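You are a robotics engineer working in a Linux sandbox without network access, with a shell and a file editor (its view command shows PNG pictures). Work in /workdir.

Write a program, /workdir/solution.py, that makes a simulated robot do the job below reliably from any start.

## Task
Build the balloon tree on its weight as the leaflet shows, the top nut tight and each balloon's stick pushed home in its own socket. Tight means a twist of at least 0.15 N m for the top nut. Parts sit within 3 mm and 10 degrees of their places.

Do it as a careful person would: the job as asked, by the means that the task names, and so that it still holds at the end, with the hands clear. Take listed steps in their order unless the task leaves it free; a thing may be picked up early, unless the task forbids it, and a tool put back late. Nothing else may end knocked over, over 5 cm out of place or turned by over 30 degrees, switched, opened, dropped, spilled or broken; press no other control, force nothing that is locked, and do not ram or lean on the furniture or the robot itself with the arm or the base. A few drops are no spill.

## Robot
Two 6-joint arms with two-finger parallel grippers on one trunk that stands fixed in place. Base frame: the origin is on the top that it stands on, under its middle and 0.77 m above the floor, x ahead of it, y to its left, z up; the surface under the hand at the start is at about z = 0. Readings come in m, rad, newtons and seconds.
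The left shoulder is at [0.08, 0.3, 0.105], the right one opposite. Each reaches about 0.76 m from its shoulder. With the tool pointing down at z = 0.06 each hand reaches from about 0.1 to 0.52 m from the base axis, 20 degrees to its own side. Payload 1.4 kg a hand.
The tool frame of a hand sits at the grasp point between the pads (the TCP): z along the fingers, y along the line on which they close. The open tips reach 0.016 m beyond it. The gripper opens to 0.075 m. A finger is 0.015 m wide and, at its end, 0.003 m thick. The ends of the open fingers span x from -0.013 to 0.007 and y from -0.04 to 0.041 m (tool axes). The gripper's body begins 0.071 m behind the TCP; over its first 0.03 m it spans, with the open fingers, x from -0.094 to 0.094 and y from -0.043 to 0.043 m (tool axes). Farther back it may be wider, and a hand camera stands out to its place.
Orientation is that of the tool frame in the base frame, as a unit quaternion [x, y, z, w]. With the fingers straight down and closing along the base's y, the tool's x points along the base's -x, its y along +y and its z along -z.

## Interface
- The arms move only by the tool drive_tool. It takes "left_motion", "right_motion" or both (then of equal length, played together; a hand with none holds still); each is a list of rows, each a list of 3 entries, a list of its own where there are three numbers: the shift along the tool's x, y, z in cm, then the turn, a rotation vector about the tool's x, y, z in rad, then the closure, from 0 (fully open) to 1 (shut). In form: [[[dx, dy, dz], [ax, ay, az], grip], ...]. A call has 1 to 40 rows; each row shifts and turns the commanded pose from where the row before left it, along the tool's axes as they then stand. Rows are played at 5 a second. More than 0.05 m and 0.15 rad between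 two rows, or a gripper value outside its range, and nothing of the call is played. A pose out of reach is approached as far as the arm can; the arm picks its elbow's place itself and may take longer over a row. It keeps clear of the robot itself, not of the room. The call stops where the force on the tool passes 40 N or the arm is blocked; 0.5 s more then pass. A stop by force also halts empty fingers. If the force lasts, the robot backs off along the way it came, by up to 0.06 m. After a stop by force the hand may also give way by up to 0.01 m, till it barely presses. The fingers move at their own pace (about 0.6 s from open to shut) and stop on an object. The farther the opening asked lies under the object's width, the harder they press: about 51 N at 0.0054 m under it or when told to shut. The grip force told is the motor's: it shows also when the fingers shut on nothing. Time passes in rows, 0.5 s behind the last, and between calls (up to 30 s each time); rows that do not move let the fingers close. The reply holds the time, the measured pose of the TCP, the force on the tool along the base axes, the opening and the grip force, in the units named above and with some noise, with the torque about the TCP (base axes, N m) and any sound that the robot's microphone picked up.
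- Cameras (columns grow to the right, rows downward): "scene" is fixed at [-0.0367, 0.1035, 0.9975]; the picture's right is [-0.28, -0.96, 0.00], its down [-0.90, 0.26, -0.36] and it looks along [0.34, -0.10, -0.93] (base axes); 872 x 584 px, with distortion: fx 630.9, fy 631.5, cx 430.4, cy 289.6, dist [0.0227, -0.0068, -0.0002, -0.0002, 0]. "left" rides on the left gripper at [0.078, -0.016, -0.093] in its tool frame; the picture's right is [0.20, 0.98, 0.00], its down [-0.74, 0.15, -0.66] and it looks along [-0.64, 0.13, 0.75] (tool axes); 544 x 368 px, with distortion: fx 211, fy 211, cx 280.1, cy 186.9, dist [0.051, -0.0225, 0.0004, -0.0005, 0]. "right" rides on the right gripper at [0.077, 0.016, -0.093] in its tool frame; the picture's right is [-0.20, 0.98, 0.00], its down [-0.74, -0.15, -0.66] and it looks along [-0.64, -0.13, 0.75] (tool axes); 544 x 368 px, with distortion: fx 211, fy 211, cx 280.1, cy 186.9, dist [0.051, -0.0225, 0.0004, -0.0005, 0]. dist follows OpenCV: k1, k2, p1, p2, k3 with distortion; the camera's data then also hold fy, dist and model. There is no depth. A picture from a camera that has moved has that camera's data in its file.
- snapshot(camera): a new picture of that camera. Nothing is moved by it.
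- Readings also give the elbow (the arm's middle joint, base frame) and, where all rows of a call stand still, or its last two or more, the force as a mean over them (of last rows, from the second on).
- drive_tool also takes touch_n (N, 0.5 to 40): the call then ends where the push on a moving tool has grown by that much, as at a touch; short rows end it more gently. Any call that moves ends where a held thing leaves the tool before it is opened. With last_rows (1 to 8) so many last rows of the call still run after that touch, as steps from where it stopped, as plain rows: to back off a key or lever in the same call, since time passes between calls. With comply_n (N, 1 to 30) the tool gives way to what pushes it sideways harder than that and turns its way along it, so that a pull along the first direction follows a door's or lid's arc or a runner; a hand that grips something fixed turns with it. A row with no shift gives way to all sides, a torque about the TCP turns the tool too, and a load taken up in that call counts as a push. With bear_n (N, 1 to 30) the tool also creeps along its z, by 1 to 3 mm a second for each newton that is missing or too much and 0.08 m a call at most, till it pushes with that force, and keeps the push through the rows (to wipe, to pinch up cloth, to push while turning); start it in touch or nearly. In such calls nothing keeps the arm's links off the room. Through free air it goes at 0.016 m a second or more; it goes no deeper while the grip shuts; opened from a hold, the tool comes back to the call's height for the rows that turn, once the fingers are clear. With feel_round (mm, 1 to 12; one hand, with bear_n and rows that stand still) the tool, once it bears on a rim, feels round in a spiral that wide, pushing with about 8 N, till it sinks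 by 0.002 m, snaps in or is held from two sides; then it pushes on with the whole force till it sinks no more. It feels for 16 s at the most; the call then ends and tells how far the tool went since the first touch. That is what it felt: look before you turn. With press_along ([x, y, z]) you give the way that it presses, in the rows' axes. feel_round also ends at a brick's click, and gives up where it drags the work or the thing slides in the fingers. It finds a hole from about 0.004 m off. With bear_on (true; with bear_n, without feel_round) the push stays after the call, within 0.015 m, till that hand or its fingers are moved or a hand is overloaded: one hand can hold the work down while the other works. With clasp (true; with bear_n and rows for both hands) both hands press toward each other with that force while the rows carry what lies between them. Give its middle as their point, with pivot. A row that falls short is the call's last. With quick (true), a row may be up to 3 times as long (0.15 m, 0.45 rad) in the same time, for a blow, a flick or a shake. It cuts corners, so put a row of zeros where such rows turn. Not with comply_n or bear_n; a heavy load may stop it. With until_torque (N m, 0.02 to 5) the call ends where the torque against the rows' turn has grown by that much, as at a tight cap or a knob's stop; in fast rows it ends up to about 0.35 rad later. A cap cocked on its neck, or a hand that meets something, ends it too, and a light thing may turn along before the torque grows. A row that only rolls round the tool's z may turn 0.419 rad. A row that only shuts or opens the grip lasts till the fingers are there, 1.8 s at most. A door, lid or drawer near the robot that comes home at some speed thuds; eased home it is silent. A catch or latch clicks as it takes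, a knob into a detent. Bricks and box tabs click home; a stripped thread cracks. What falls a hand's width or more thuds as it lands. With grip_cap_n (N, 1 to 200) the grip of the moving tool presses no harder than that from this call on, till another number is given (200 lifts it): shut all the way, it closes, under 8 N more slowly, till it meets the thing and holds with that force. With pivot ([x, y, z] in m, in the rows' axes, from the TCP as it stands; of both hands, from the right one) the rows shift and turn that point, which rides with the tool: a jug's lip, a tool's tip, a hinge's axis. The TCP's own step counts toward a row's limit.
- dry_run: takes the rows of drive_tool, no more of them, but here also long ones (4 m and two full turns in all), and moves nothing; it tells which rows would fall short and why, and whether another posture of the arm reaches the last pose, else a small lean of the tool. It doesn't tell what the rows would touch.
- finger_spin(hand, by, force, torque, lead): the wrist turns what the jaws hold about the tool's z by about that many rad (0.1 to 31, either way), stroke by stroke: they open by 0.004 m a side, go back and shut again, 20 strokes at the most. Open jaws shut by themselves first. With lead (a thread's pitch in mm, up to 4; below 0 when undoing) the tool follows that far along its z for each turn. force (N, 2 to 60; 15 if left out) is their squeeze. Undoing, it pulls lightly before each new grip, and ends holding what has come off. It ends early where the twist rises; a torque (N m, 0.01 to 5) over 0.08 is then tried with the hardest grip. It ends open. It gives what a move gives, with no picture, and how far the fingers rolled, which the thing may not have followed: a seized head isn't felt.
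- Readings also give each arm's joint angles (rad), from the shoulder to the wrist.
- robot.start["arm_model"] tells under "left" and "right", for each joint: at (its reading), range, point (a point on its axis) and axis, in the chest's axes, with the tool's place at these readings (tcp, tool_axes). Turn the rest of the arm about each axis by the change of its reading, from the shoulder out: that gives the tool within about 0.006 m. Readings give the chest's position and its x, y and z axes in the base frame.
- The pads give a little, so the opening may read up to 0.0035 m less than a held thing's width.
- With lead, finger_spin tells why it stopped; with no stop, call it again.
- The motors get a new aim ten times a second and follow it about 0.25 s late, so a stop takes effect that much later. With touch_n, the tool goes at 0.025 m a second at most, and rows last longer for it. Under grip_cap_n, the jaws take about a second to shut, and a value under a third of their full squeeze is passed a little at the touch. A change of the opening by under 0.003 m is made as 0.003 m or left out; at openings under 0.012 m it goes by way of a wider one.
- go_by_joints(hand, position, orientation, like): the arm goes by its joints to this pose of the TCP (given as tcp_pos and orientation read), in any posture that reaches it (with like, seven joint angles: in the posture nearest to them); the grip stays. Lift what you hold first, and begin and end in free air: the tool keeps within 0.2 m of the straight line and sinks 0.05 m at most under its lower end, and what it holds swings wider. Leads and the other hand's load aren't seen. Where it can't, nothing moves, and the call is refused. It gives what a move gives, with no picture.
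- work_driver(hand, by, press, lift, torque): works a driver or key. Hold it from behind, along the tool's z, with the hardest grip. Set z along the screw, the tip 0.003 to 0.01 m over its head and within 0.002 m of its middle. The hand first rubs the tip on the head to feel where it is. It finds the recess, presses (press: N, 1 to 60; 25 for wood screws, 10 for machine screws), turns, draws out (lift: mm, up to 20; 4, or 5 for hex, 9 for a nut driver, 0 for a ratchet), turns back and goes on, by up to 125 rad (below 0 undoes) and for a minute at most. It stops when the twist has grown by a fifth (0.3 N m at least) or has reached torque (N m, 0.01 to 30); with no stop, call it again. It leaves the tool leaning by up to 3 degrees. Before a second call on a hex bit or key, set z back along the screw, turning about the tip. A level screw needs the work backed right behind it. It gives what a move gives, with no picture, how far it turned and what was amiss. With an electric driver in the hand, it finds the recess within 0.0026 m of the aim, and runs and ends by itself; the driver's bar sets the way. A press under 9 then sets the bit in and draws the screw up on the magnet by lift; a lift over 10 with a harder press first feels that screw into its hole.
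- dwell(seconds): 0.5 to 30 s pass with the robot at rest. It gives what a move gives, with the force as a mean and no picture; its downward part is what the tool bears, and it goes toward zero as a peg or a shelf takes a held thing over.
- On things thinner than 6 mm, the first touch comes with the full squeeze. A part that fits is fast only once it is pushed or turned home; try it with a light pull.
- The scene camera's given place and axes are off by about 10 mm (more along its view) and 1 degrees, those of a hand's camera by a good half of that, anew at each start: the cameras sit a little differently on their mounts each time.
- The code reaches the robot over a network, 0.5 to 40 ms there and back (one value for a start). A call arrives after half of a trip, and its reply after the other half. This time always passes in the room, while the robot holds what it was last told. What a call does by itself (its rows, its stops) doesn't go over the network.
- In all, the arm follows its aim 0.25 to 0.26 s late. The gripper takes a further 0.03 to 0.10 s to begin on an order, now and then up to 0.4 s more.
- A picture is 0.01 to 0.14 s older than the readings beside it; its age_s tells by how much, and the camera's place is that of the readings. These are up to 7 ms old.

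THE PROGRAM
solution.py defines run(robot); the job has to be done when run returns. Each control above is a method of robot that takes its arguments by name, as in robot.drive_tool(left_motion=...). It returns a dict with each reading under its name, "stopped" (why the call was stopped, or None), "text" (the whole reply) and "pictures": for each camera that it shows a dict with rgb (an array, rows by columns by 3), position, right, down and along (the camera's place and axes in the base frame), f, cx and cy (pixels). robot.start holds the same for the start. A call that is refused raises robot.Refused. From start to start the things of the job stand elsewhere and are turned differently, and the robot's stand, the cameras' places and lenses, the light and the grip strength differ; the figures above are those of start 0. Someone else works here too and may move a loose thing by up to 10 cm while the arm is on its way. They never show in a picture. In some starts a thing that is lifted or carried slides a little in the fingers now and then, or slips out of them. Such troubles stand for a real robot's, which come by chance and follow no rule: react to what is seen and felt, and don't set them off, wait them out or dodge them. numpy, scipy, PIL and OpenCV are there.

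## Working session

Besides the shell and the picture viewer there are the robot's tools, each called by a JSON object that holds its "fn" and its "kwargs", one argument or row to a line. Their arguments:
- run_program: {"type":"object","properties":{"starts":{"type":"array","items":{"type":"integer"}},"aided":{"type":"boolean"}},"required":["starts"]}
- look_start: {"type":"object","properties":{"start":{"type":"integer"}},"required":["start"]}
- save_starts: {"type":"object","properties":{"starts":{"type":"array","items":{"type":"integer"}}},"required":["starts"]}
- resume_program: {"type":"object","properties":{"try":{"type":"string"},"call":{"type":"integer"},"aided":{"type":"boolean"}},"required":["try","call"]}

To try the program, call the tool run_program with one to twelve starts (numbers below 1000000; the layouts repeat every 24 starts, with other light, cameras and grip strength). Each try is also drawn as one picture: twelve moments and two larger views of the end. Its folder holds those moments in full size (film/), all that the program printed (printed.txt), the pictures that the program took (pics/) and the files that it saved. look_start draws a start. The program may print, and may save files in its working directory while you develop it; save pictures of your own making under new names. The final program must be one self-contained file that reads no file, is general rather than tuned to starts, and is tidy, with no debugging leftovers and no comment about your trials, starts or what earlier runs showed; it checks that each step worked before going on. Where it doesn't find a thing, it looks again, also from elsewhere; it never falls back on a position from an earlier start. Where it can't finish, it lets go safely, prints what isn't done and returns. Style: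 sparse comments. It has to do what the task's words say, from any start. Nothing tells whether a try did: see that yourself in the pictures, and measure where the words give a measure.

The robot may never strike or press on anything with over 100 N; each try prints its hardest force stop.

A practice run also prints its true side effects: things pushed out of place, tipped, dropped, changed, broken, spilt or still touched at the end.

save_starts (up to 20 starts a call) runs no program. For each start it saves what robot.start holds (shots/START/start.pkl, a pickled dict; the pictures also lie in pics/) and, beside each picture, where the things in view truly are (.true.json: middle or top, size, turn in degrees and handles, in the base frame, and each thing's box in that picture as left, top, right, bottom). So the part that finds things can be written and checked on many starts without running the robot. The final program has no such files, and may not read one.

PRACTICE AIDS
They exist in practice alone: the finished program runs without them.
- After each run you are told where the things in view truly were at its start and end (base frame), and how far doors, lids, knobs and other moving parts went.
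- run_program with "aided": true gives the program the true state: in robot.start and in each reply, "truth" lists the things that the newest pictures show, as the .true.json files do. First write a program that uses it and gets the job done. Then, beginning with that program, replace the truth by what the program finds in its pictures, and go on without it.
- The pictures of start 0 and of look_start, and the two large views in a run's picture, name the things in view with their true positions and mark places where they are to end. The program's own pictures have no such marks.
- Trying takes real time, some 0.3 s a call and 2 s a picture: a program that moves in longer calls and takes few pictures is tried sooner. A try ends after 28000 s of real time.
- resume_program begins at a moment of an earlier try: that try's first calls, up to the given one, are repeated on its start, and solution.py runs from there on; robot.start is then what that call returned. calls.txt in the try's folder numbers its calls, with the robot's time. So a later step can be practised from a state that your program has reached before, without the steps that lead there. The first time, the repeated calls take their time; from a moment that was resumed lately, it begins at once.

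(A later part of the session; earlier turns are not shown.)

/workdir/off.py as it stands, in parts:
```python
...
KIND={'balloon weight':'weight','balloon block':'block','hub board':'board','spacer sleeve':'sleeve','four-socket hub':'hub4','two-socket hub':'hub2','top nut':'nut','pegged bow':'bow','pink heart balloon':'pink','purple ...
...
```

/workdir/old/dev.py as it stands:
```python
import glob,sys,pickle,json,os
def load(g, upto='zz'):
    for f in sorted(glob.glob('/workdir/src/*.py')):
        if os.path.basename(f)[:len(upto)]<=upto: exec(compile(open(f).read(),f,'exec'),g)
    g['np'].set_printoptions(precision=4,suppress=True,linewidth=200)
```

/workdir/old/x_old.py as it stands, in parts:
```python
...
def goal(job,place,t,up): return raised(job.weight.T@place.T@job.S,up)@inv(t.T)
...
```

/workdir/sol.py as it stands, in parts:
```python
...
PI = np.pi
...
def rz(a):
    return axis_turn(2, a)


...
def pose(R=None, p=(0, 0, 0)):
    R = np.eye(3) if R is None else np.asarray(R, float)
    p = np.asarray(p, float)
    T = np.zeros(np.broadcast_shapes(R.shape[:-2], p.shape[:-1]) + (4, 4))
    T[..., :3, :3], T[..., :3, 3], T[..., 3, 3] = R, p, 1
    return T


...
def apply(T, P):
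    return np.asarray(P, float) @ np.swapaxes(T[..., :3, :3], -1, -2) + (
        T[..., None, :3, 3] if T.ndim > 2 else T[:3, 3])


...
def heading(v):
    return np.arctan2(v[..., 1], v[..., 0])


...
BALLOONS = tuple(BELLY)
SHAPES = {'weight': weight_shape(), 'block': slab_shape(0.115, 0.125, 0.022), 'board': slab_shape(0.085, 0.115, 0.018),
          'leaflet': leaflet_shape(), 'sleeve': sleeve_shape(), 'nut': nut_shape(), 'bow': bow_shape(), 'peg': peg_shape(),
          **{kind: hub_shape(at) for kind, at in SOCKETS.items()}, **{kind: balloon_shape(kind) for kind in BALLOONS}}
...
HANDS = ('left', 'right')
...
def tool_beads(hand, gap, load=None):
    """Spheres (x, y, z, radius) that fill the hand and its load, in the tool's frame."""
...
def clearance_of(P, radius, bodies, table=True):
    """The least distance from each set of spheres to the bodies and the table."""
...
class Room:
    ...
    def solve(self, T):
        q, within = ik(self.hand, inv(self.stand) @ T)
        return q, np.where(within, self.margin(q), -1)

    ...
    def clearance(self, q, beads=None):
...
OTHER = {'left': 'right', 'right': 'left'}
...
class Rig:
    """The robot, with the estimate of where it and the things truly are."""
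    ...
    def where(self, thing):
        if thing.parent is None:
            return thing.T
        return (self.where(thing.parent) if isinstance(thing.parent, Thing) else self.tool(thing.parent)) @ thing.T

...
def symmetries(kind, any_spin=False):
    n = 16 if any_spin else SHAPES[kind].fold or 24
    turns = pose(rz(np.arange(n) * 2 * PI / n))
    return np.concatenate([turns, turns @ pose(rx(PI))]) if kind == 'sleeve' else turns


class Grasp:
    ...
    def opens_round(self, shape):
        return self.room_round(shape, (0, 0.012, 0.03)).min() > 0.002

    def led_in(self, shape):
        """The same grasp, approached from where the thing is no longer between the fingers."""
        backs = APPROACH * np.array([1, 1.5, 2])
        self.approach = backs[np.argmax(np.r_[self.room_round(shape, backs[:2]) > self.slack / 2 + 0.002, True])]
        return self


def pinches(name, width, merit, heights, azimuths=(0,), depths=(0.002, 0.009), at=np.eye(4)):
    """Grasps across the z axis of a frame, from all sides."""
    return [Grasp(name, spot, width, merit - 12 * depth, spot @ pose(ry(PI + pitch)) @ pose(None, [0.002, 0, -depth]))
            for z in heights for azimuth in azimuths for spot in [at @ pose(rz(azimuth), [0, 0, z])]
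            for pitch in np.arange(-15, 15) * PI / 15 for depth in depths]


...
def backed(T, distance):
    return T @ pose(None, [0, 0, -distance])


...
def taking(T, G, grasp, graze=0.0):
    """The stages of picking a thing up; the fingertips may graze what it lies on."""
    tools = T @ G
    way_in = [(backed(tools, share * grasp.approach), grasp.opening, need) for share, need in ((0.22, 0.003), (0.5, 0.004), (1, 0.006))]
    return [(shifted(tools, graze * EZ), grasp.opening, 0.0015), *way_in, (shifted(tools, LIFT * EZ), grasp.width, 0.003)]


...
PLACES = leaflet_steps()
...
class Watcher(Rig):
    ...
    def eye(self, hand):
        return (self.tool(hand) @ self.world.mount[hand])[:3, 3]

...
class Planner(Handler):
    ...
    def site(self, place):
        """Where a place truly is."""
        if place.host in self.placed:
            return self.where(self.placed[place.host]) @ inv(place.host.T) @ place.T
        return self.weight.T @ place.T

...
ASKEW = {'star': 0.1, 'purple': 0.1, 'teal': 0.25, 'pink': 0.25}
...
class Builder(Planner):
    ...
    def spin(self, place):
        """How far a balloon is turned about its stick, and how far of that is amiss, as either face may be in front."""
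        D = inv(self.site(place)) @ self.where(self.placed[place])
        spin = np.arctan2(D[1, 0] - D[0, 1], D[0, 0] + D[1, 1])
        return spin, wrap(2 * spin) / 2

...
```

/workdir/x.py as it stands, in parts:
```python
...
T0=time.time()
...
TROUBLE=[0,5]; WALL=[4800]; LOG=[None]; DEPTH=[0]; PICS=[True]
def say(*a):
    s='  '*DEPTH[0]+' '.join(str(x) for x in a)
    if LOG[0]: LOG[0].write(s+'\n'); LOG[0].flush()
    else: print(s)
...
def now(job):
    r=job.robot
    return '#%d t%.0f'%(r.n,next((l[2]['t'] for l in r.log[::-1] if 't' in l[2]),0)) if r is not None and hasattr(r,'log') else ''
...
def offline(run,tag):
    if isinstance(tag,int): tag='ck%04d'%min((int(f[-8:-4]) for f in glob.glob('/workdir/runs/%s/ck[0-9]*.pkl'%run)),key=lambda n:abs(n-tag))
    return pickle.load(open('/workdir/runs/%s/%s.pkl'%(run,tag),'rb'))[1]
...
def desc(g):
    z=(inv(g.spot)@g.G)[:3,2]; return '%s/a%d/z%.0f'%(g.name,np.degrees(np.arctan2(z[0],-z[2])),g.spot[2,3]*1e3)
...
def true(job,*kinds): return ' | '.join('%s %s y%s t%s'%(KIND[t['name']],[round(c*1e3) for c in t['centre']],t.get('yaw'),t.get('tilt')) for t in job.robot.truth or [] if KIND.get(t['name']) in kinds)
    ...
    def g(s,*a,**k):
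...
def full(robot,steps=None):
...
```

```bash
cd /workdir && export OMP_NUM_THREADS=1 OPENBLAS_NUM_THREADS=1 && cat > t119.py <<'E'
from x import *
PICS[0]=False; LOG[0]=open('/dev/null','w')
shape=SHAPES['purple']
def usable(found):
    G, B = np.array([g.G for g in found]), np.array([tool_beads('left', g.width) for g in found])
    fits = clearance_of(apply(G, B[..., :3]), B[..., 3], [(shape, np.eye(4))], False) > -0.0015
    return [grasp.led_in(shape) for grasp, ok in zip(found, fits) if ok and grasp.opens_round(shape)]
cup=usable(pinches('cup',0.016,0,[0.065],np.arange(16)*PI/16,(0.008,0.012)))
hi=usable(pinches('stick',0.006,0,[0.047],np.arange(16)*PI/16,(0.0125,)))
print(len(cup),len(hi),sorted({desc(g) for g in cup}))
for s in map(int,sys.argv[1:]):
    run='048_start%d'%s; job=offline(run,9999); job.turned=[]
    for t in job.world.things: t.shape=SHAPES[t.kind]
    for p in [p for p in PLACES if p.kind=='purple']:
      for d in (-.31,.31):
        t=job.placed[p]; sp,am=job.spin(p); T0=t.T; t.T=T0@pose(rz(d-am)); at=job.where(t); goal=job.site(p)@pose(rz(sp-am))
        rows=[]; gs=cup+hi; G=np.array([g.G for g in gs])
        for h in HANDS:
            room=job.room(h,(OTHER[h],t))
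            for k,S in enumerate(symmetries('purple')):
              for name in ('cup','stick'):
                gg=[g for g in gs if g.name==name]; G=np.array([g.G for g in gg]); g=gg[0]
                T=at@S; after=goal@S@G; free=g.width+.008
                st=taking(T,G,g)[:-1]+[(after,free,.002),(backed(after,.03),free,.003)]
                sol_=[room.solve(x[0]) for x in st]; m=np.min([x[1] for x in sol_],0); i=np.flatnonzero(m>0)
                if len(i):
                    c=np.min([room.clearance(q[i],tool_beads(h,x[1]))-x[2] for (q,_),x in zip(sol_,st)],0)
                    rows+=[(min(cc*30,m[j]-.1),h[0],desc(gg[j]),k,m[j],cc*1e3) for j,cc in zip(i,c)]
        rows.sort(key=lambda r:-r[0]); print(s,int(np.degrees(heading(job.weight.T[:3,0]))),p.name[:5],'%+.1f'%d,sum(r[0]>0 for r in rows),' | '.join('%s %s %d m%.2f c%.0f'%r[1:] for r in rows[:2]))
        t.T=T0
E
(python t119.py 210 211 212 213 214 215 > o0.txt 2>&1 &  python t119.py 216 217 218 219 220 221 > o1.txt 2>&1; wait); cat o0.txt o1.txt | cut -c1-190
```

```text
600 288 ['cup/a-107/z65', 'cup/a-108/z65', 'cup/a-119/z65', 'cup/a-131/z65', 'cup/a-144/z65', 'cup/a-156/z65', 'cup/a-168/z65', 'cup/a-47/z65', 'cup/a-59/z65', 'cup/a-72/z65', 'cup/a-84/z65'
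210 -166 right -0.3 0 l cup/a-59/z65 1 m0.01 c-4 | l cup/a-59/z65 1 m0.01 c-6
210 -166 right +0.3 0 r cup/a-59/z65 0 m0.33 c-6 | r cup/a-59/z65 0 m0.35 c-8
210 -166 left  -0.3 0 r stick/a96/z47 0 m0.18 c-14 | r cup/a84/z65 0 m0.13 c-14
210 -166 left  +0.3 0 r stick/a96/z47 0 m0.14 c-14 | r stick/a84/z47 0 m0.13 c-16
211 -33 right -0.3 0 r cup/a-72/z65 0 m0.01 c-11 | r cup/a-59/z65 0 m0.17 c-17
211 -33 right +0.3 0 l stick/a108/z47 0 m0.15 c-14 | r cup/a-72/z65 0 m0.12 c-17
211 -33 left  -0.3 0 l cup/a-47/z65 0 m0.23 c-6 | l cup/a-47/z65 0 m0.26 c-8
211 -33 left  +0.3 0 l cup/a-59/z65 0 m0.00 c-12 | l cup/a-59/z65 0 m0.02 c-13
212 -16 right -0.3 0 r stick/a84/z47 1 m0.02 c-17 | r stick/a84/z47 1 m0.19 c-19
212 -16 right +0.3 0 r stick/a84/z47 1 m0.03 c-18 | r cup/a108/z65 1 m0.00 c-20
212 -16 left  -0.3 0 l cup/a-59/z65 0 m0.33 c-3 | l cup/a-47/z65 0 m0.20 c-5
212 -16 left  +0.3 0 l cup/a-59/z65 0 m0.26 c-5 | l cup/a-59/z65 0 m0.28 c-7
213 -51 right -0.3 0 l stick/a84/z47 1 m0.06 c-12 | r cup/a-59/z65 0 m0.16 c-13
213 -51 right +0.3 0 r cup/a-59/z65 0 m0.05 c-8 | r cup/a-72/z65 0 m0.07 c-10
213 -51 left  -0.3 0 r stick/a84/z47 1 m0.43 c-14 | l cup/a-47/z65 0 m0.15 c-14
213 -51 left  +0.3 0 l cup/a-47/z65 0 m0.14 c-15 | r stick/a84/z47 1 m0.44 c-15
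214 1 right -0.3 0 r stick/a84/z47 0 m0.25 c-16 | r cup/a96/z65 0 m0.19 c-17
214 1 right +0.3 0 l stick/a108/z47 1 m0.05 c-13 | r stick/a96/z47 0 m0.09 c-15
214 1 left  -0.3 0 l cup/a-59/z65 1 m0.23 c-3 | r cup/a-59/z65 0 m0.31 c-6
214 1 left  +0.3 0 l cup/a-59/z65 1 m0.34 c-7 | r cup/a-59/z65 0 m0.34 c-9
215 9 right -0.3 0 r stick/a96/z47 0 m0.14 c-15 | r cup/a96/z65 0 m0.14 c-16
215 9 right +0.3 0 r stick/a96/z47 0 m0.10 c-15 | r stick/a84/z47 0 m0.10 c-16
215 9 left  -0.3 0 r cup/a-59/z65 1 m0.21 c-5 | r cup/a-59/z65 1 m0.24 c-7
215 9 left  +0.3 0 r cup/a-59/z65 1 m0.27 c-3 | r cup/a-59/z65 1 m0.29 c-6
600 288 ['cup/a-107/z65', 'cup/a-108/z65', 'cup/a-119/z65', 'cup/a-131/z65', 'cup/a-144/z65', 'cup/a-156/z65', 'cup/a-168/z65', 'cup/a-47/z65', 'cup/a-59/z65', 'cup/a-72/z65', 'cup/a-84/z65'
216 0 right -0.3 0 r stick/a84/z47 0 m0.27 c-16 | r cup/a96/z65 0 m0.08 c-17
216 0 right +0.3 0 l stick/a108/z47 1 m0.01 c-17 | r stick/a96/z47 0 m0.02 c-18
216 0 left  -0.3 0 l cup/a-59/z65 1 m0.18 c-6 | l cup/a-59/z65 1 m0.17 c-8
216 0 left  +0.3 0 r cup/a-59/z65 0 m0.30 c-5 | l cup/a-59/z65 1 m0.29 c-6
217 16 right -0.3 0 l stick/a84/z47 1 m0.11 c-17 | r cup/a84/z65 0 m0.26 c-19
217 16 right +0.3 0 r stick/a84/z47 0 m0.24 c-20 | l stick/a84/z47 1 m0.09 c-20
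217 16 left  -0.3 0 l cup/a96/z65 1 m0.02 c-9 | l cup/a-59/z65 0 m0.06 c-10
217 16 left  +0.3 0 r cup/a-59/z65 1 m0.36 c-6 | r cup/a-59/z65 1 m0.34 c-9
218 0 right -0.3 0 r stick/a84/z47 0 m0.22 c-17 | l stick/a96/z47 1 m0.08 c-18
218 0 right +0.3 0 r stick/a84/z47 0 m0.24 c-16 | r stick/a84/z47 0 m0.00 c-19
218 0 left  -0.3 0 r cup/a-59/z65 0 m0.23 c-5 | l cup/a-59/z65 1 m0.12 c-5
218 0 left  +0.3 0 r cup/a-59/z65 0 m0.19 c-6 | r cup/a-59/z65 0 m0.17 c-8
219 -166 right -0.3 0 r cup/a-59/z65 0 m0.30 c-5 | r cup/a-72/z65 0 m0.30 c-8
219 -166 right +0.3 0 r cup/a-59/z65 0 m0.18 c-6 | r cup/a-59/z65 0 m0.23 c-8
219 -166 left  -0.3 0 r stick/a96/z47 0 m0.01 c-16 | l stick/a84/z47 1 m0.11 c-16
219 -166 left  +0.3 0 r stick/a96/z47 0 m0.00 c-14 | r stick/a84/z47 0 m0.25 c-18
220 -13 right -0.3 0 r stick/a84/z47 0 m0.34 c-16 | r cup/a96/z65 0 m0.19 c-17
220 -13 right +0.3 0 l cup/a84/z65 1 m0.19 c-14 | r stick/a96/z47 0 m0.04 c-15
220 -13 left  -0.3 0 l cup/a-59/z65 1 m0.05 c-2 | l cup/a-59/z65 1 m0.03 c1
220 -13 left  +0.3 0 l cup/a-59/z65 1 m0.15 c-7 | l cup/a-59/z65 1 m0.17 c-11
221 -42 right -0.3 0 r stick/a84/z47 1 m0.21 c-16 | r cup/a96/z65 1 m0.10 c-17
221 -42 right +0.3 0 r stick/a84/z47 1 m0.20 c-16 | r stick/a96/z47 1 m0.04 c-16
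221 -42 left  -0.3 0 r cup/a108/z65 0 m0.11 c-11 | r stick/a96/z47 0 m0.17 c-11
221 -42 left  +0.3 0 r cup/a108/z65 0 m0.10 c-12 | r stick/a96/z47 0 m0.19 c-12
```

```bash
cd /workdir && export OMP_NUM_THREADS=1 OPENBLAS_NUM_THREADS=1 && cat >> x.py <<'E'
_snap2=Rig.snap
def snap2(s,c):
    x=_snap2(s,c); t=next((l[2]['t'] for l in s.robot.log[::-1] if 't' in l[2]),0)
    rows=[(KIND.get(q['name']),q['centre'],q.get('yaw'),q.get('tilt')) for q in s.robot.truth or [] if KIND.get(q['name']) in (*BALLOONS,'weight','hub2','hub4')]
    pickle.dump((s.robot.n,t,rows),open('truth.pkl','ab')); return x
Rig.snap=snap2
def spins(s): return ' '.join('%s%+.0f'%(p.kind[:2],np.degrees(s.spin(p)[1])) for p in PLACES if p.kind in ASKEW and p in s.placed)
_ttf=Builder.turn_to_front
def turn_to_front(s,p):
    say('turn_to_front',p.name,spins(s),now(s)); DEPTH[0]+=1
    try: r=_ttf(s,p)
    except Setback as e:
        if not getattr(e,'told',0): e.told=1; say('!! %s (in turn_to_front) %s'%(e,now(s)))
        raise
    finally: DEPTH[0]-=1
    say('  ->',r,spins(s),'TRUE',true(s,p.kind,'weight'),now(s)); return r
Builder.turn_to_front=turn_to_front
E
cat > exp3.py <<'E'
from x import *
def run(robot):
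    TROUBLE[1]=25; WALL[0]=6000
    ASKEW.update(teal=.14,pink=.14)
    f=Builder.turn_to_front
    def once(s,p):
        r=f(s,p)
        if p.step==8: s.turned+=[p,p]
        return r
    Builder.turn_to_front=once
    full(robot)
E
python -c "import x"; cat solution.py
```

```text
import sys; sys.path.insert(0,'/workdir')
from exp3 import run
```

{"fn": "run_program", "kwargs": {
  "starts": [222,223,224,225,226,227,228,229],
  "aided": true
}}

```text
start 222: the program ran to its end; ended at 1691 s after 1096 calls; force stops 0; side effects: none; picture: runs/049_start222/film.png
truly, at the start (base frame, m): balloon weight middle [0.283, -0.025, 0.064], turned 71.0 degrees; pegged bow middle [0.22, -0.327, 0.02], turned -142.0 degrees; spacer sleeve middle [0.284, -0.241, 0.03], turned 12.0 degrees; four-socket hub middle [0.377, -0.175, 0.032], turned -89.0 degrees; spacer sleeve middle [0.448, -0.032, 0.012], turned 81.0 degrees; two-socket hub middle [0.291, -0.176, 0.031], turned -89.0 degrees; pink heart balloon middle [0.263, 0.299, 0.073], turned -73.0 degrees; pink heart balloon middle [0.345, 0.163, 0.073], turned -85.0 degrees; teal round balloon middle [0.342, 0.368, 0.022], turned 167.0 degrees; teal round balloon middle [0.415, 0.201, 0.076], turned -85.0 degrees; purple heart balloon middle [0.161, 0.118, 0.012], turned 4.0 degrees; purple heart balloon middle [0.337, 0.27, 0.073], turned -85.0 degrees; gold star balloon middle [0.416, 0.307, 0.034], turned -71.0 degrees; top nut middle [0.222, -0.177, 0.035], turned -89.0 degrees; balloon block middle [0.306, 0.23, 0.011], turned -85.0 degrees; hub board middle [0.303, -0.213, 0.009], turned -89.0 degrees
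truly, at the end (base frame, m): balloon weight middle [0.244, -0.018, 0.064], turned 17.0 degrees; pegged bow middle [0.259, -0.064, 0.042], turned -84.0 degrees; spacer sleeve middle [0.244, -0.018, 0.087], turned -32.0 degrees; four-socket hub middle [0.245, -0.018, 0.072], turned -75.0 degrees; spacer sleeve middle [0.245, -0.019, 0.046], turned 67.0 degrees; two-socket hub middle [0.244, -0.018, 0.111], turned -167.0 degrees; pink heart balloon middle [0.309, -0.054, 0.109], turned -142.0 degrees; pink heart balloon middle [0.208, -0.082, 0.109], turned 174.0 degrees; teal round balloon middle [0.282, 0.049, 0.111], turned 174.0 degrees; teal round balloon middle [0.178, 0.019, 0.111], turned -178.0 degrees; purple heart balloon middle [0.304, -0.003, 0.162], turned 16.0 degrees; purple heart balloon middle [0.184, -0.033, 0.161], turned 35.0 degrees; gold star balloon middle [0.242, -0.02, 0.198], turned -162.0 degrees; top nut middle [0.244, -0.018, 0.134], turned -126.0 degrees; hair roller middle [0.25, -0.754, 0.133], turned -180.0 degrees; hair roller middle [0.3, -0.754, 0.133], turned -180.0 degrees
truly, parts that move: white drawer unit top drawer slides from 0 (shut) to 250 (open) mm: 0 at the start, 0 to 0 on the way, 0 at the end
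undone [] #1095 t1690 cpu 205 rss 300

start 223: the program ran to its end; ended at 1516 s after 1007 calls; force stops 0; side effects: none; picture: runs/049_start223/film.png
truly, at the start (base frame, m): balloon weight middle [0.265, 0.006, 0.064], turned -119.0 degrees; pegged bow middle [0.22, -0.261, 0.025], turned -98.0 degrees; spacer sleeve middle [0.303, -0.353, 0.011], turned -11.0 degrees; four-socket hub middle [0.38, -0.201, 0.032], turned -98.0 degrees; spacer sleeve middle [0.425, -0.028, 0.012], turned 179.0 degrees; two-socket hub middle [0.298, -0.15, 0.03], turned 95.0 degrees; pink heart balloon middle [0.297, 0.315, 0.073], turned -106.0 degrees; pink heart balloon middle [0.357, 0.17, 0.073], turned -97.0 degrees; teal round balloon middle [0.376, 0.373, 0.022], turned -157.0 degrees; teal round balloon middle [0.431, 0.2, 0.076], turned -96.0 degrees; purple heart balloon middle [0.213, 0.178, 0.073], turned -94.0 degrees; purple heart balloon middle [0.364, 0.277, 0.073], turned -94.0 degrees; gold star balloon middle [0.443, 0.308, 0.07], turned -93.0 degrees; top nut middle [0.357, -0.344, 0.013], turned -25.0 degrees; balloon block middle [0.328, 0.243, 0.011], turned -94.0 degrees; hub board middle [0.301, -0.227, 0.009], turned -98.0 degrees
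truly, at the end (base frame, m): balloon weight middle [0.202, -0.019, 0.064], turned -33.0 degrees; pegged bow middle [0.176, -0.06, 0.042], turned -69.0 degrees; four-socket hub middle [0.202, -0.019, 0.072], turned -34.0 degrees; two-socket hub middle [0.202, -0.019, 0.111], turned 143.0 degrees; pink heart balloon middle [0.216, -0.091, 0.109], turned 167.0 degrees; pink heart balloon middle [0.129, -0.033, 0.109], turned -56.0 degrees; teal round balloon middle [0.187, 0.056, 0.111], turned 168.0 degrees; teal round balloon middle [0.277, -0.004, 0.111], turned -56.0 degrees; purple heart balloon middle [0.153, 0.019, 0.162], turned -39.0 degrees; purple heart balloon middle [0.252, -0.057, 0.161], turned 121.0 degrees; gold star balloon middle [0.201, -0.021, 0.198], turned -30.0 degrees; top nut middle [0.202, -0.019, 0.134], turned -160.0 degrees; hair roller middle [0.25, -0.754, 0.133], turned -180.0 degrees; hair roller middle [0.3, -0.754, 0.133], turned -180.0 degrees; hair roller middle [0.35, -0.754, 0.133], turned -180.0 degrees; balloon block middle [0.335, 0.24, 0.011], turned -96.0 degrees
truly, parts that move: white drawer unit top drawer slides from 0 (shut) to 250 (open) mm: 0 at the start, 0 to 0 on the way, 0 at the end
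undone [] #1005 t1516 cpu 170 rss 296

start 224: the program ran to its end; ended at 1563 s after 1016 calls; force stops 0; side effects: none; picture: runs/049_start224/film.png
truly, at the start (base frame, m): balloon weight middle [0.247, 0.006, 0.064], turned -15.0 degrees; pegged bow middle [0.229, -0.328, 0.02], turned -70.0 degrees; spacer sleeve middle [0.226, -0.168, 0.03], turned 140.0 degrees; four-socket hub middle [0.382, -0.162, 0.032], turned -87.0 degrees; spacer sleeve middle [0.374, -0.043, 0.012], turned -32.0 degrees; two-socket hub middle [0.316, -0.276, 0.031], turned -142.0 degrees; pink heart balloon middle [0.271, 0.299, 0.073], turned -84.0 degrees; pink heart balloon middle [0.341, 0.158, 0.073], turned -90.0 degrees; teal round balloon middle [0.196, 0.264, 0.076], turned -90.0 degrees; teal round balloon middle [0.485, -0.1, 0.012], turned 1.0 degrees; purple heart balloon middle [0.196, 0.156, 0.073], turned -89.0 degrees; purple heart balloon middle [0.34, 0.266, 0.073], turned -90.0 degrees; gold star balloon middle [0.418, 0.23, 0.034], turned 17.0 degrees; top nut middle [0.229, -0.247, 0.031], turned 6.0 degrees; balloon block middle [0.306, 0.228, 0.011], turned -90.0 degrees; hub board middle [0.309, -0.203, 0.009], turned -87.0 degrees
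truly, at the end (base frame, m): balloon weight middle [0.248, 0.007, 0.064], turned -15.0 degrees; pegged bow middle [0.235, -0.039, 0.042], turned -14.0 degrees; spacer sleeve middle [0.247, 0.006, 0.046], turned 68.0 degrees; four-socket hub middle [0.248, 0.007, 0.072], turned -106.0 degrees; spacer sleeve middle [0.248, 0.007, 0.087], turned 20.0 degrees; two-socket hub middle [0.247, 0.007, 0.111], turned 162.0 degrees; pink heart balloon middle [0.183, -0.029, 0.109], turned -38.0 degrees; pink heart balloon middle [0.284, -0.057, 0.11], turned 172.0 degrees; teal round balloon middle [0.211, 0.074, 0.111], turned -174.0 degrees; teal round balloon middle [0.315, 0.044, 0.111], turned 142.0 degrees; purple heart balloon middle [0.307, -0.013, 0.161], turned -178.0 degrees; purple heart balloon middle [0.189, 0.027, 0.162], turned 166.0 degrees; gold star balloon middle [0.248, 0.01, 0.198], turned 168.0 degrees; top nut middle [0.248, 0.007, 0.134], turned -121.0 degrees; hair roller middle [0.25, -0.754, 0.133], turned 180.0 degrees; hair roller middle [0.3, -0.754, 0.133], turned 180.0 degrees
truly, parts that move: white drawer unit top drawer slides from 0 (shut) to 250 (open) mm: 0 at the start, 0 to 0 on the way, 0 at the end
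Setback: the weight is not where it was
Setback: the weight is not where it was
undone [] #1015 t1563 cpu 201 rss 294

start 225: the program ran to its end; ended at 1988 s after 1276 calls; force stops 0; side effects: none; picture: runs/049_start225/film.png
truly, at the start (base frame, m): balloon weight middle [0.278, -0.084, 0.064], turned -9.0 degrees; pegged bow middle [0.23, -0.313, 0.025], turned -90.0 degrees; spacer sleeve middle [0.369, -0.294, 0.03], turned 99.0 degrees; four-socket hub middle [0.38, -0.231, 0.032], turned -90.0 degrees; spacer sleeve middle [0.442, -0.33, 0.012], turned -81.0 degrees; two-socket hub middle [0.294, -0.231, 0.031], turned -90.0 degrees; pink heart balloon middle [0.272, 0.268, 0.073], turned -91.0 degrees; pink heart balloon middle [0.348, 0.124, 0.073], turned -90.0 degrees; teal round balloon middle [0.185, 0.354, 0.012], turned 96.0 degrees; teal round balloon middle [0.446, 0.114, 0.034], turned 76.0 degrees; purple heart balloon middle [0.137, 0.057, 0.011], turned -22.0 degrees; purple heart balloon middle [0.343, 0.233, 0.073], turned -90.0 degrees; gold star balloon middle [0.41, 0.213, 0.034], turned 88.0 degrees; top nut middle [0.325, -0.313, 0.031], turned -22.0 degrees; hub board middle [0.305, -0.268, 0.009], turned -90.0 degrees; balloon block middle [0.31, 0.196, 0.011], turned -90.0 degrees
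truly, at the end (base frame, m): balloon weight middle [0.276, -0.047, 0.064], turned -15.0 degrees; two-socket hub middle [0.276, -0.047, 0.111], turned 162.0 degrees; pink heart balloon middle [0.312, -0.112, 0.109], turned -175.0 degrees; pink heart balloon middle [0.211, -0.082, 0.109], turned -39.0 degrees; teal round balloon middle [0.239, 0.02, 0.111], turned 6.0 degrees; teal round balloon middle [0.343, -0.011, 0.111], turned -38.0 degrees; purple heart balloon middle [0.217, -0.028, 0.161], turned -40.0 degrees; purple heart balloon middle [0.334, -0.069, 0.161], turned -6.0 degrees; gold star balloon middle [0.276, -0.048, 0.198], turned 163.0 degrees; top nut middle [0.276, -0.047, 0.134], turned -174.0 degrees; hub board middle [0.306, -0.268, 0.009], turned -90.0 degrees; hair roller middle [0.25, -0.804, 0.133], turned -180.0 degrees; hair roller middle [0.3, -0.804, 0.133], turned -180.0 degrees; hair roller middle [0.35, -0.804, 0.133], turned -180.0 degrees; heat mat middle [0.315, 0.726, 0.004], turned -88.0 degrees; balloon block middle [0.309, 0.193, 0.011], turned -89.0 degrees
truly, parts that move: white drawer unit top drawer slides from 0 (shut) to 250 (open) mm: 0 at the start, 0 to 0 on the way, 0 at the end
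Setback: the right teal balloon does not go in
undone [] #1275 t1988 cpu 255 rss 272

start 226: the program ran to its end; ended at 1672 s after 1116 calls; force stops 0; side effects: none; picture: runs/049_start226/film.png
truly, at the start (base frame, m): balloon weight middle [0.267, -0.015, 0.064], turned -16.0 degrees; pegged bow middle [0.29, -0.327, 0.02], turned -113.0 degrees; spacer sleeve middle [0.354, -0.354, 0.011], turned -9.0 degrees; four-socket hub middle [0.402, -0.183, 0.032], turned -95.0 degrees; spacer sleeve middle [0.396, -0.075, 0.012], turned -121.0 degrees; two-socket hub middle [0.316, -0.175, 0.031], turned -95.0 degrees; pink heart balloon middle [0.247, 0.294, 0.073], turned -84.0 degrees; teal round balloon middle [0.178, 0.25, 0.076], turned -89.0 degrees; teal round balloon middle [0.399, 0.201, 0.076], turned -86.0 degrees; purple heart balloon middle [0.19, 0.143, 0.073], turned -83.0 degrees; purple heart balloon middle [0.321, 0.264, 0.073], turned -95.0 degrees; gold star balloon middle [0.387, 0.308, 0.07], turned -84.0 degrees; top nut middle [0.24, -0.191, 0.031], turned 11.0 degrees; hub board middle [0.324, -0.213, 0.009], turned -95.0 degrees; balloon block middle [0.287, 0.225, 0.011], turned -84.0 degrees; balloon tree leaflet middle [0.594, -0.153, 0.133], turned -98.0 degrees
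truly, at the end (base frame, m): balloon weight middle [0.267, -0.015, 0.064], turned -17.0 degrees; pegged bow middle [0.253, -0.061, 0.042], turned 162.0 degrees; spacer sleeve middle [0.267, -0.014, 0.087], turned 83.0 degrees; four-socket hub middle [0.267, -0.015, 0.072], turned -109.0 degrees; spacer sleeve middle [0.267, -0.015, 0.046], turned -51.0 degrees; two-socket hub middle [0.267, -0.015, 0.111], turned 158.0 degrees; pink heart balloon middle [0.3, -0.081, 0.109], turned -177.0 degrees; pink heart balloon middle [0.201, -0.047, 0.109], turned -41.0 degrees; teal round balloon middle [0.233, 0.054, 0.111], turned 3.0 degrees; teal round balloon middle [0.336, 0.019, 0.111], turned -41.0 degrees; purple heart balloon middle [0.209, 0.008, 0.162], turned -20.0 degrees; purple heart balloon middle [0.324, -0.037, 0.162], turned 161.0 degrees; gold star balloon middle [0.265, -0.018, 0.198], turned -16.0 degrees; top nut middle [0.267, -0.015, 0.134], turned -106.0 degrees; hair roller middle [0.25, -0.754, 0.133], turned 180.0 degrees; hair roller middle [0.3, -0.754, 0.133], turned 180.0 degrees
truly, parts that move: sand satin eyeshadow palette lid turns from 0 (shut) to 115 (open) degrees: -0 at the start, -0 to -0 on the way, -0 at the end
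Setback: the right arm was held up
undone [] #1116 t1672 cpu 206 rss 290

start 227: the program ran to its end; ended at 1887 s after 1250 calls; force stops 0; side effects: none; picture: runs/049_start227/film.png
truly, at the start (base frame, m): balloon weight middle [0.297, -0.041, 0.064], turned 10.0 degrees; pegged bow middle [0.261, -0.378, 0.02], turned 120.0 degrees; spacer sleeve middle [0.334, -0.327, 0.03], turned 45.0 degrees; four-socket hub middle [0.392, -0.231, 0.032], turned -90.0 degrees; spacer sleeve middle [0.372, -0.166, 0.011], turned -6.0 degrees; two-socket hub middle [0.298, -0.21, 0.031], turned -122.0 degrees; pink heart balloon middle [0.265, 0.268, 0.073], turned -91.0 degrees; pink heart balloon middle [0.335, 0.125, 0.073], turned -91.0 degrees; teal round balloon middle [0.194, 0.233, 0.076], turned -91.0 degrees; teal round balloon middle [0.409, 0.156, 0.076], turned -91.0 degrees; purple heart balloon middle [0.191, 0.126, 0.073], turned -91.0 degrees; purple heart balloon middle [0.337, 0.232, 0.073], turned -91.0 degrees; gold star balloon middle [0.412, 0.261, 0.034], turned 177.0 degrees; top nut middle [0.237, -0.23, 0.035], turned -90.0 degrees; hub board middle [0.317, -0.267, 0.009], turned -90.0 degrees; balloon block middle [0.303, 0.196, 0.011], turned -91.0 degrees
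truly, at the end (base frame, m): balloon weight middle [0.262, -0.038, 0.064], turned -27.0 degrees; pegged bow middle [0.24, -0.08, 0.042], turned 63.0 degrees; four-socket hub middle [0.262, -0.038, 0.072], turned -28.0 degrees; spacer sleeve middle [0.263, -0.038, 0.087], turned 1.0 degrees; two-socket hub middle [0.262, -0.038, 0.111], turned 150.0 degrees; pink heart balloon middle [0.284, -0.108, 0.109], turned 174.0 degrees; pink heart balloon middle [0.191, -0.059, 0.109], turned -49.0 degrees; teal round balloon middle [0.239, 0.036, 0.111], turned 174.0 degrees; teal round balloon middle [0.335, -0.015, 0.111], turned -50.0 degrees; purple heart balloon middle [0.208, -0.006, 0.161], turned -10.0 degrees; purple heart balloon middle [0.316, -0.069, 0.161], turned 172.0 degrees; gold star balloon middle [0.262, -0.038, 0.198], turned 153.0 degrees; top nut middle [0.262, -0.038, 0.134], turned -85.0 degrees; hub board middle [0.317, -0.267, 0.009], turned -90.0 degrees; hair roller middle [0.25, -0.804, 0.133], turned 180.0 degrees; hair roller middle [0.3, -0.804, 0.133], turned 180.0 degrees
Setback: the hub4 has slid in the fingers
Setback: the four-socket hub does not go in
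undone [] #1249 t1887 cpu 230 rss 302

start 228: the program ran to its end; ended at 1864 s after 1187 calls; force stops 0; side effects: none; picture: runs/049_start228/film.png
truly, at the start (base frame, m): balloon weight middle [0.311, -0.032, 0.064], turned -1.0 degrees; pegged bow middle [0.233, -0.28, 0.025], turned -93.0 degrees; spacer sleeve middle [0.346, -0.281, 0.03], turned 26.0 degrees; four-socket hub middle [0.387, -0.205, 0.032], turned -93.0 degrees; spacer sleeve middle [0.427, -0.021, 0.012], turned -157.0 degrees; two-socket hub middle [0.301, -0.201, 0.031], turned -93.0 degrees; pink heart balloon middle [0.272, 0.316, 0.073], turned -91.0 degrees; pink heart balloon middle [0.343, 0.172, 0.073], turned -90.0 degrees; teal round balloon middle [0.152, 0.281, 0.012], turned -21.0 degrees; teal round balloon middle [0.415, 0.204, 0.076], turned -89.0 degrees; purple heart balloon middle [0.212, 0.112, 0.021], turned -74.0 degrees; purple heart balloon middle [0.344, 0.28, 0.073], turned -90.0 degrees; gold star balloon middle [0.416, 0.313, 0.07], turned -22.0 degrees; top nut middle [0.258, -0.213, 0.031], turned -67.0 degrees; hub board middle [0.311, -0.239, 0.009], turned -93.0 degrees; balloon block middle [0.31, 0.243, 0.011], turned -90.0 degrees
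truly, at the end (base frame, m): balloon weight middle [0.266, -0.044, 0.064], turned -14.0 degrees; pegged bow middle [0.255, -0.09, 0.042], turned -127.0 degrees; spacer sleeve middle [0.266, -0.044, 0.046], turned -56.0 degrees; four-socket hub middle [0.266, -0.043, 0.072], turned -105.0 degrees; spacer sleeve middle [0.267, -0.044, 0.087], turned -131.0 degrees; two-socket hub middle [0.266, -0.044, 0.111], turned -16.0 degrees; pink heart balloon middle [0.304, -0.107, 0.109], turned -173.0 degrees; pink heart balloon middle [0.203, -0.081, 0.109], turned -37.0 degrees; teal round balloon middle [0.332, -0.005, 0.111], turned 143.0 degrees; teal round balloon middle [0.228, 0.022, 0.111], turned -172.0 degrees; purple heart balloon middle [0.206, -0.026, 0.161], turned -38.0 degrees; purple heart balloon middle [0.326, -0.061, 0.161], turned 142.0 degrees; gold star balloon middle [0.266, -0.044, 0.198], turned -13.0 degrees; top nut middle [0.266, -0.044, 0.134], turned 156.0 degrees; hair roller middle [0.25, -0.754, 0.133], turned -180.0 degrees; hair roller middle [0.3, -0.754, 0.133], turned -180.0 degrees
Setback: the fingers did not shut on the teal
undone [] #1186 t1864 cpu 203 rss 290

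start 229: the program ran to its end; ended at 1144 s after 709 calls; force stops 1, the hardest at 40 N; side effects: none; picture: runs/049_start229/film.png
truly, at the start (base frame, m): balloon weight middle [0.362, -0.001, 0.064], turned -37.0 degrees; pegged bow middle [0.23, -0.263, 0.025], turned -90.0 degrees; spacer sleeve middle [0.22, -0.322, 0.012], turned -40.0 degrees; four-socket hub middle [0.38, -0.181, 0.032], turned -90.0 degrees; spacer sleeve middle [0.475, -0.264, 0.012], turned 161.0 degrees; two-socket hub middle [0.262, -0.163, 0.031], turned 70.0 degrees; pink heart balloon middle [0.272, 0.319, 0.073], turned -90.0 degrees; pink heart balloon middle [0.344, 0.176, 0.073], turned -90.0 degrees; teal round balloon middle [0.154, 0.299, 0.012], turned 23.0 degrees; teal round balloon middle [0.416, 0.211, 0.076], turned -90.0 degrees; purple heart balloon middle [0.2, 0.175, 0.073], turned -90.0 degrees; purple heart balloon middle [0.348, 0.282, 0.073], turned -93.0 degrees; gold star balloon middle [0.412, 0.3, 0.034], turned 77.0 degrees; top nut middle [0.295, -0.33, 0.013], turned -77.0 degrees; balloon block middle [0.31, 0.246, 0.011], turned -90.0 degrees; hub board middle [0.305, -0.218, 0.009], turned -90.0 degrees
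truly, at the end (base frame, m): balloon weight middle [0.277, -0.033, 0.073], turned -45.0 degrees; pegged bow middle [0.241, -0.069, 0.056], turned 96.0 degrees; spacer sleeve middle [0.234, -0.525, 0.011], turned 140.0 degrees; four-socket hub middle [0.389, -0.18, 0.032], turned -89.0 degrees; spacer sleeve middle [0.475, -0.264, 0.012], turned 161.0 degrees; two-socket hub middle [0.272, -0.164, 0.031], turned 71.0 degrees; pink heart balloon middle [0.272, 0.319, 0.073], turned -90.0 degrees; pink heart balloon middle [0.344, 0.176, 0.073], turned -90.0 degrees; teal round balloon middle [0.154, 0.299, 0.012], turned 23.0 degrees; teal round balloon middle [0.416, 0.211, 0.076], turned -90.0 degrees; purple heart balloon middle [0.2, 0.175, 0.073], turned -90.0 degrees; purple heart balloon middle [0.348, 0.282, 0.073], turned -93.0 degrees; gold star balloon middle [0.412, 0.3, 0.034], turned 77.0 degrees; top nut middle [0.295, -0.33, 0.013], turned -77.0 degrees; hair roller middle [0.25, -0.754, 0.133], turned -180.0 degrees; hair roller middle [0.3, -0.754, 0.133], turned -180.0 degrees
truly, parts that move: white drawer unit top drawer slides from 0 (shut) to 250 (open) mm: 0 at the start, 0 to 0 on the way, 0 at the end; sand satin eyeshadow palette lid turns from 0 (shut) to 115 (open) degrees: -0 at the start, -0 to -0 on the way, -0 at the end
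Setback: the sleeve is not where it was
Setback: the sleeve is not where it was
Setback: the sleeve is not where it was
Setback: the lower sleeve does not go in
Setback: the weight is not where it was
Setback: the weight is not where it was
Setback: the weight is not where it was
Setback: the weight is not where it was
Setback: the weight is not where it was
Setback: the weight is not where it was
Setback: the weight is not where it was
Setback: the weight is not where it was
Setback: the weight is not where it was
undone ['lower sleeve', 'four-socket hub', 'upper sleeve', 'two-socket hub', 'top nut', 'star', 'right purple heart', 'left purple heart', 'right teal balloon', 'left teal balloon', 'left pink heart', 'right pink heart', 'tightening of the nut'] #709 t1144 cpu 178 rss 255
```

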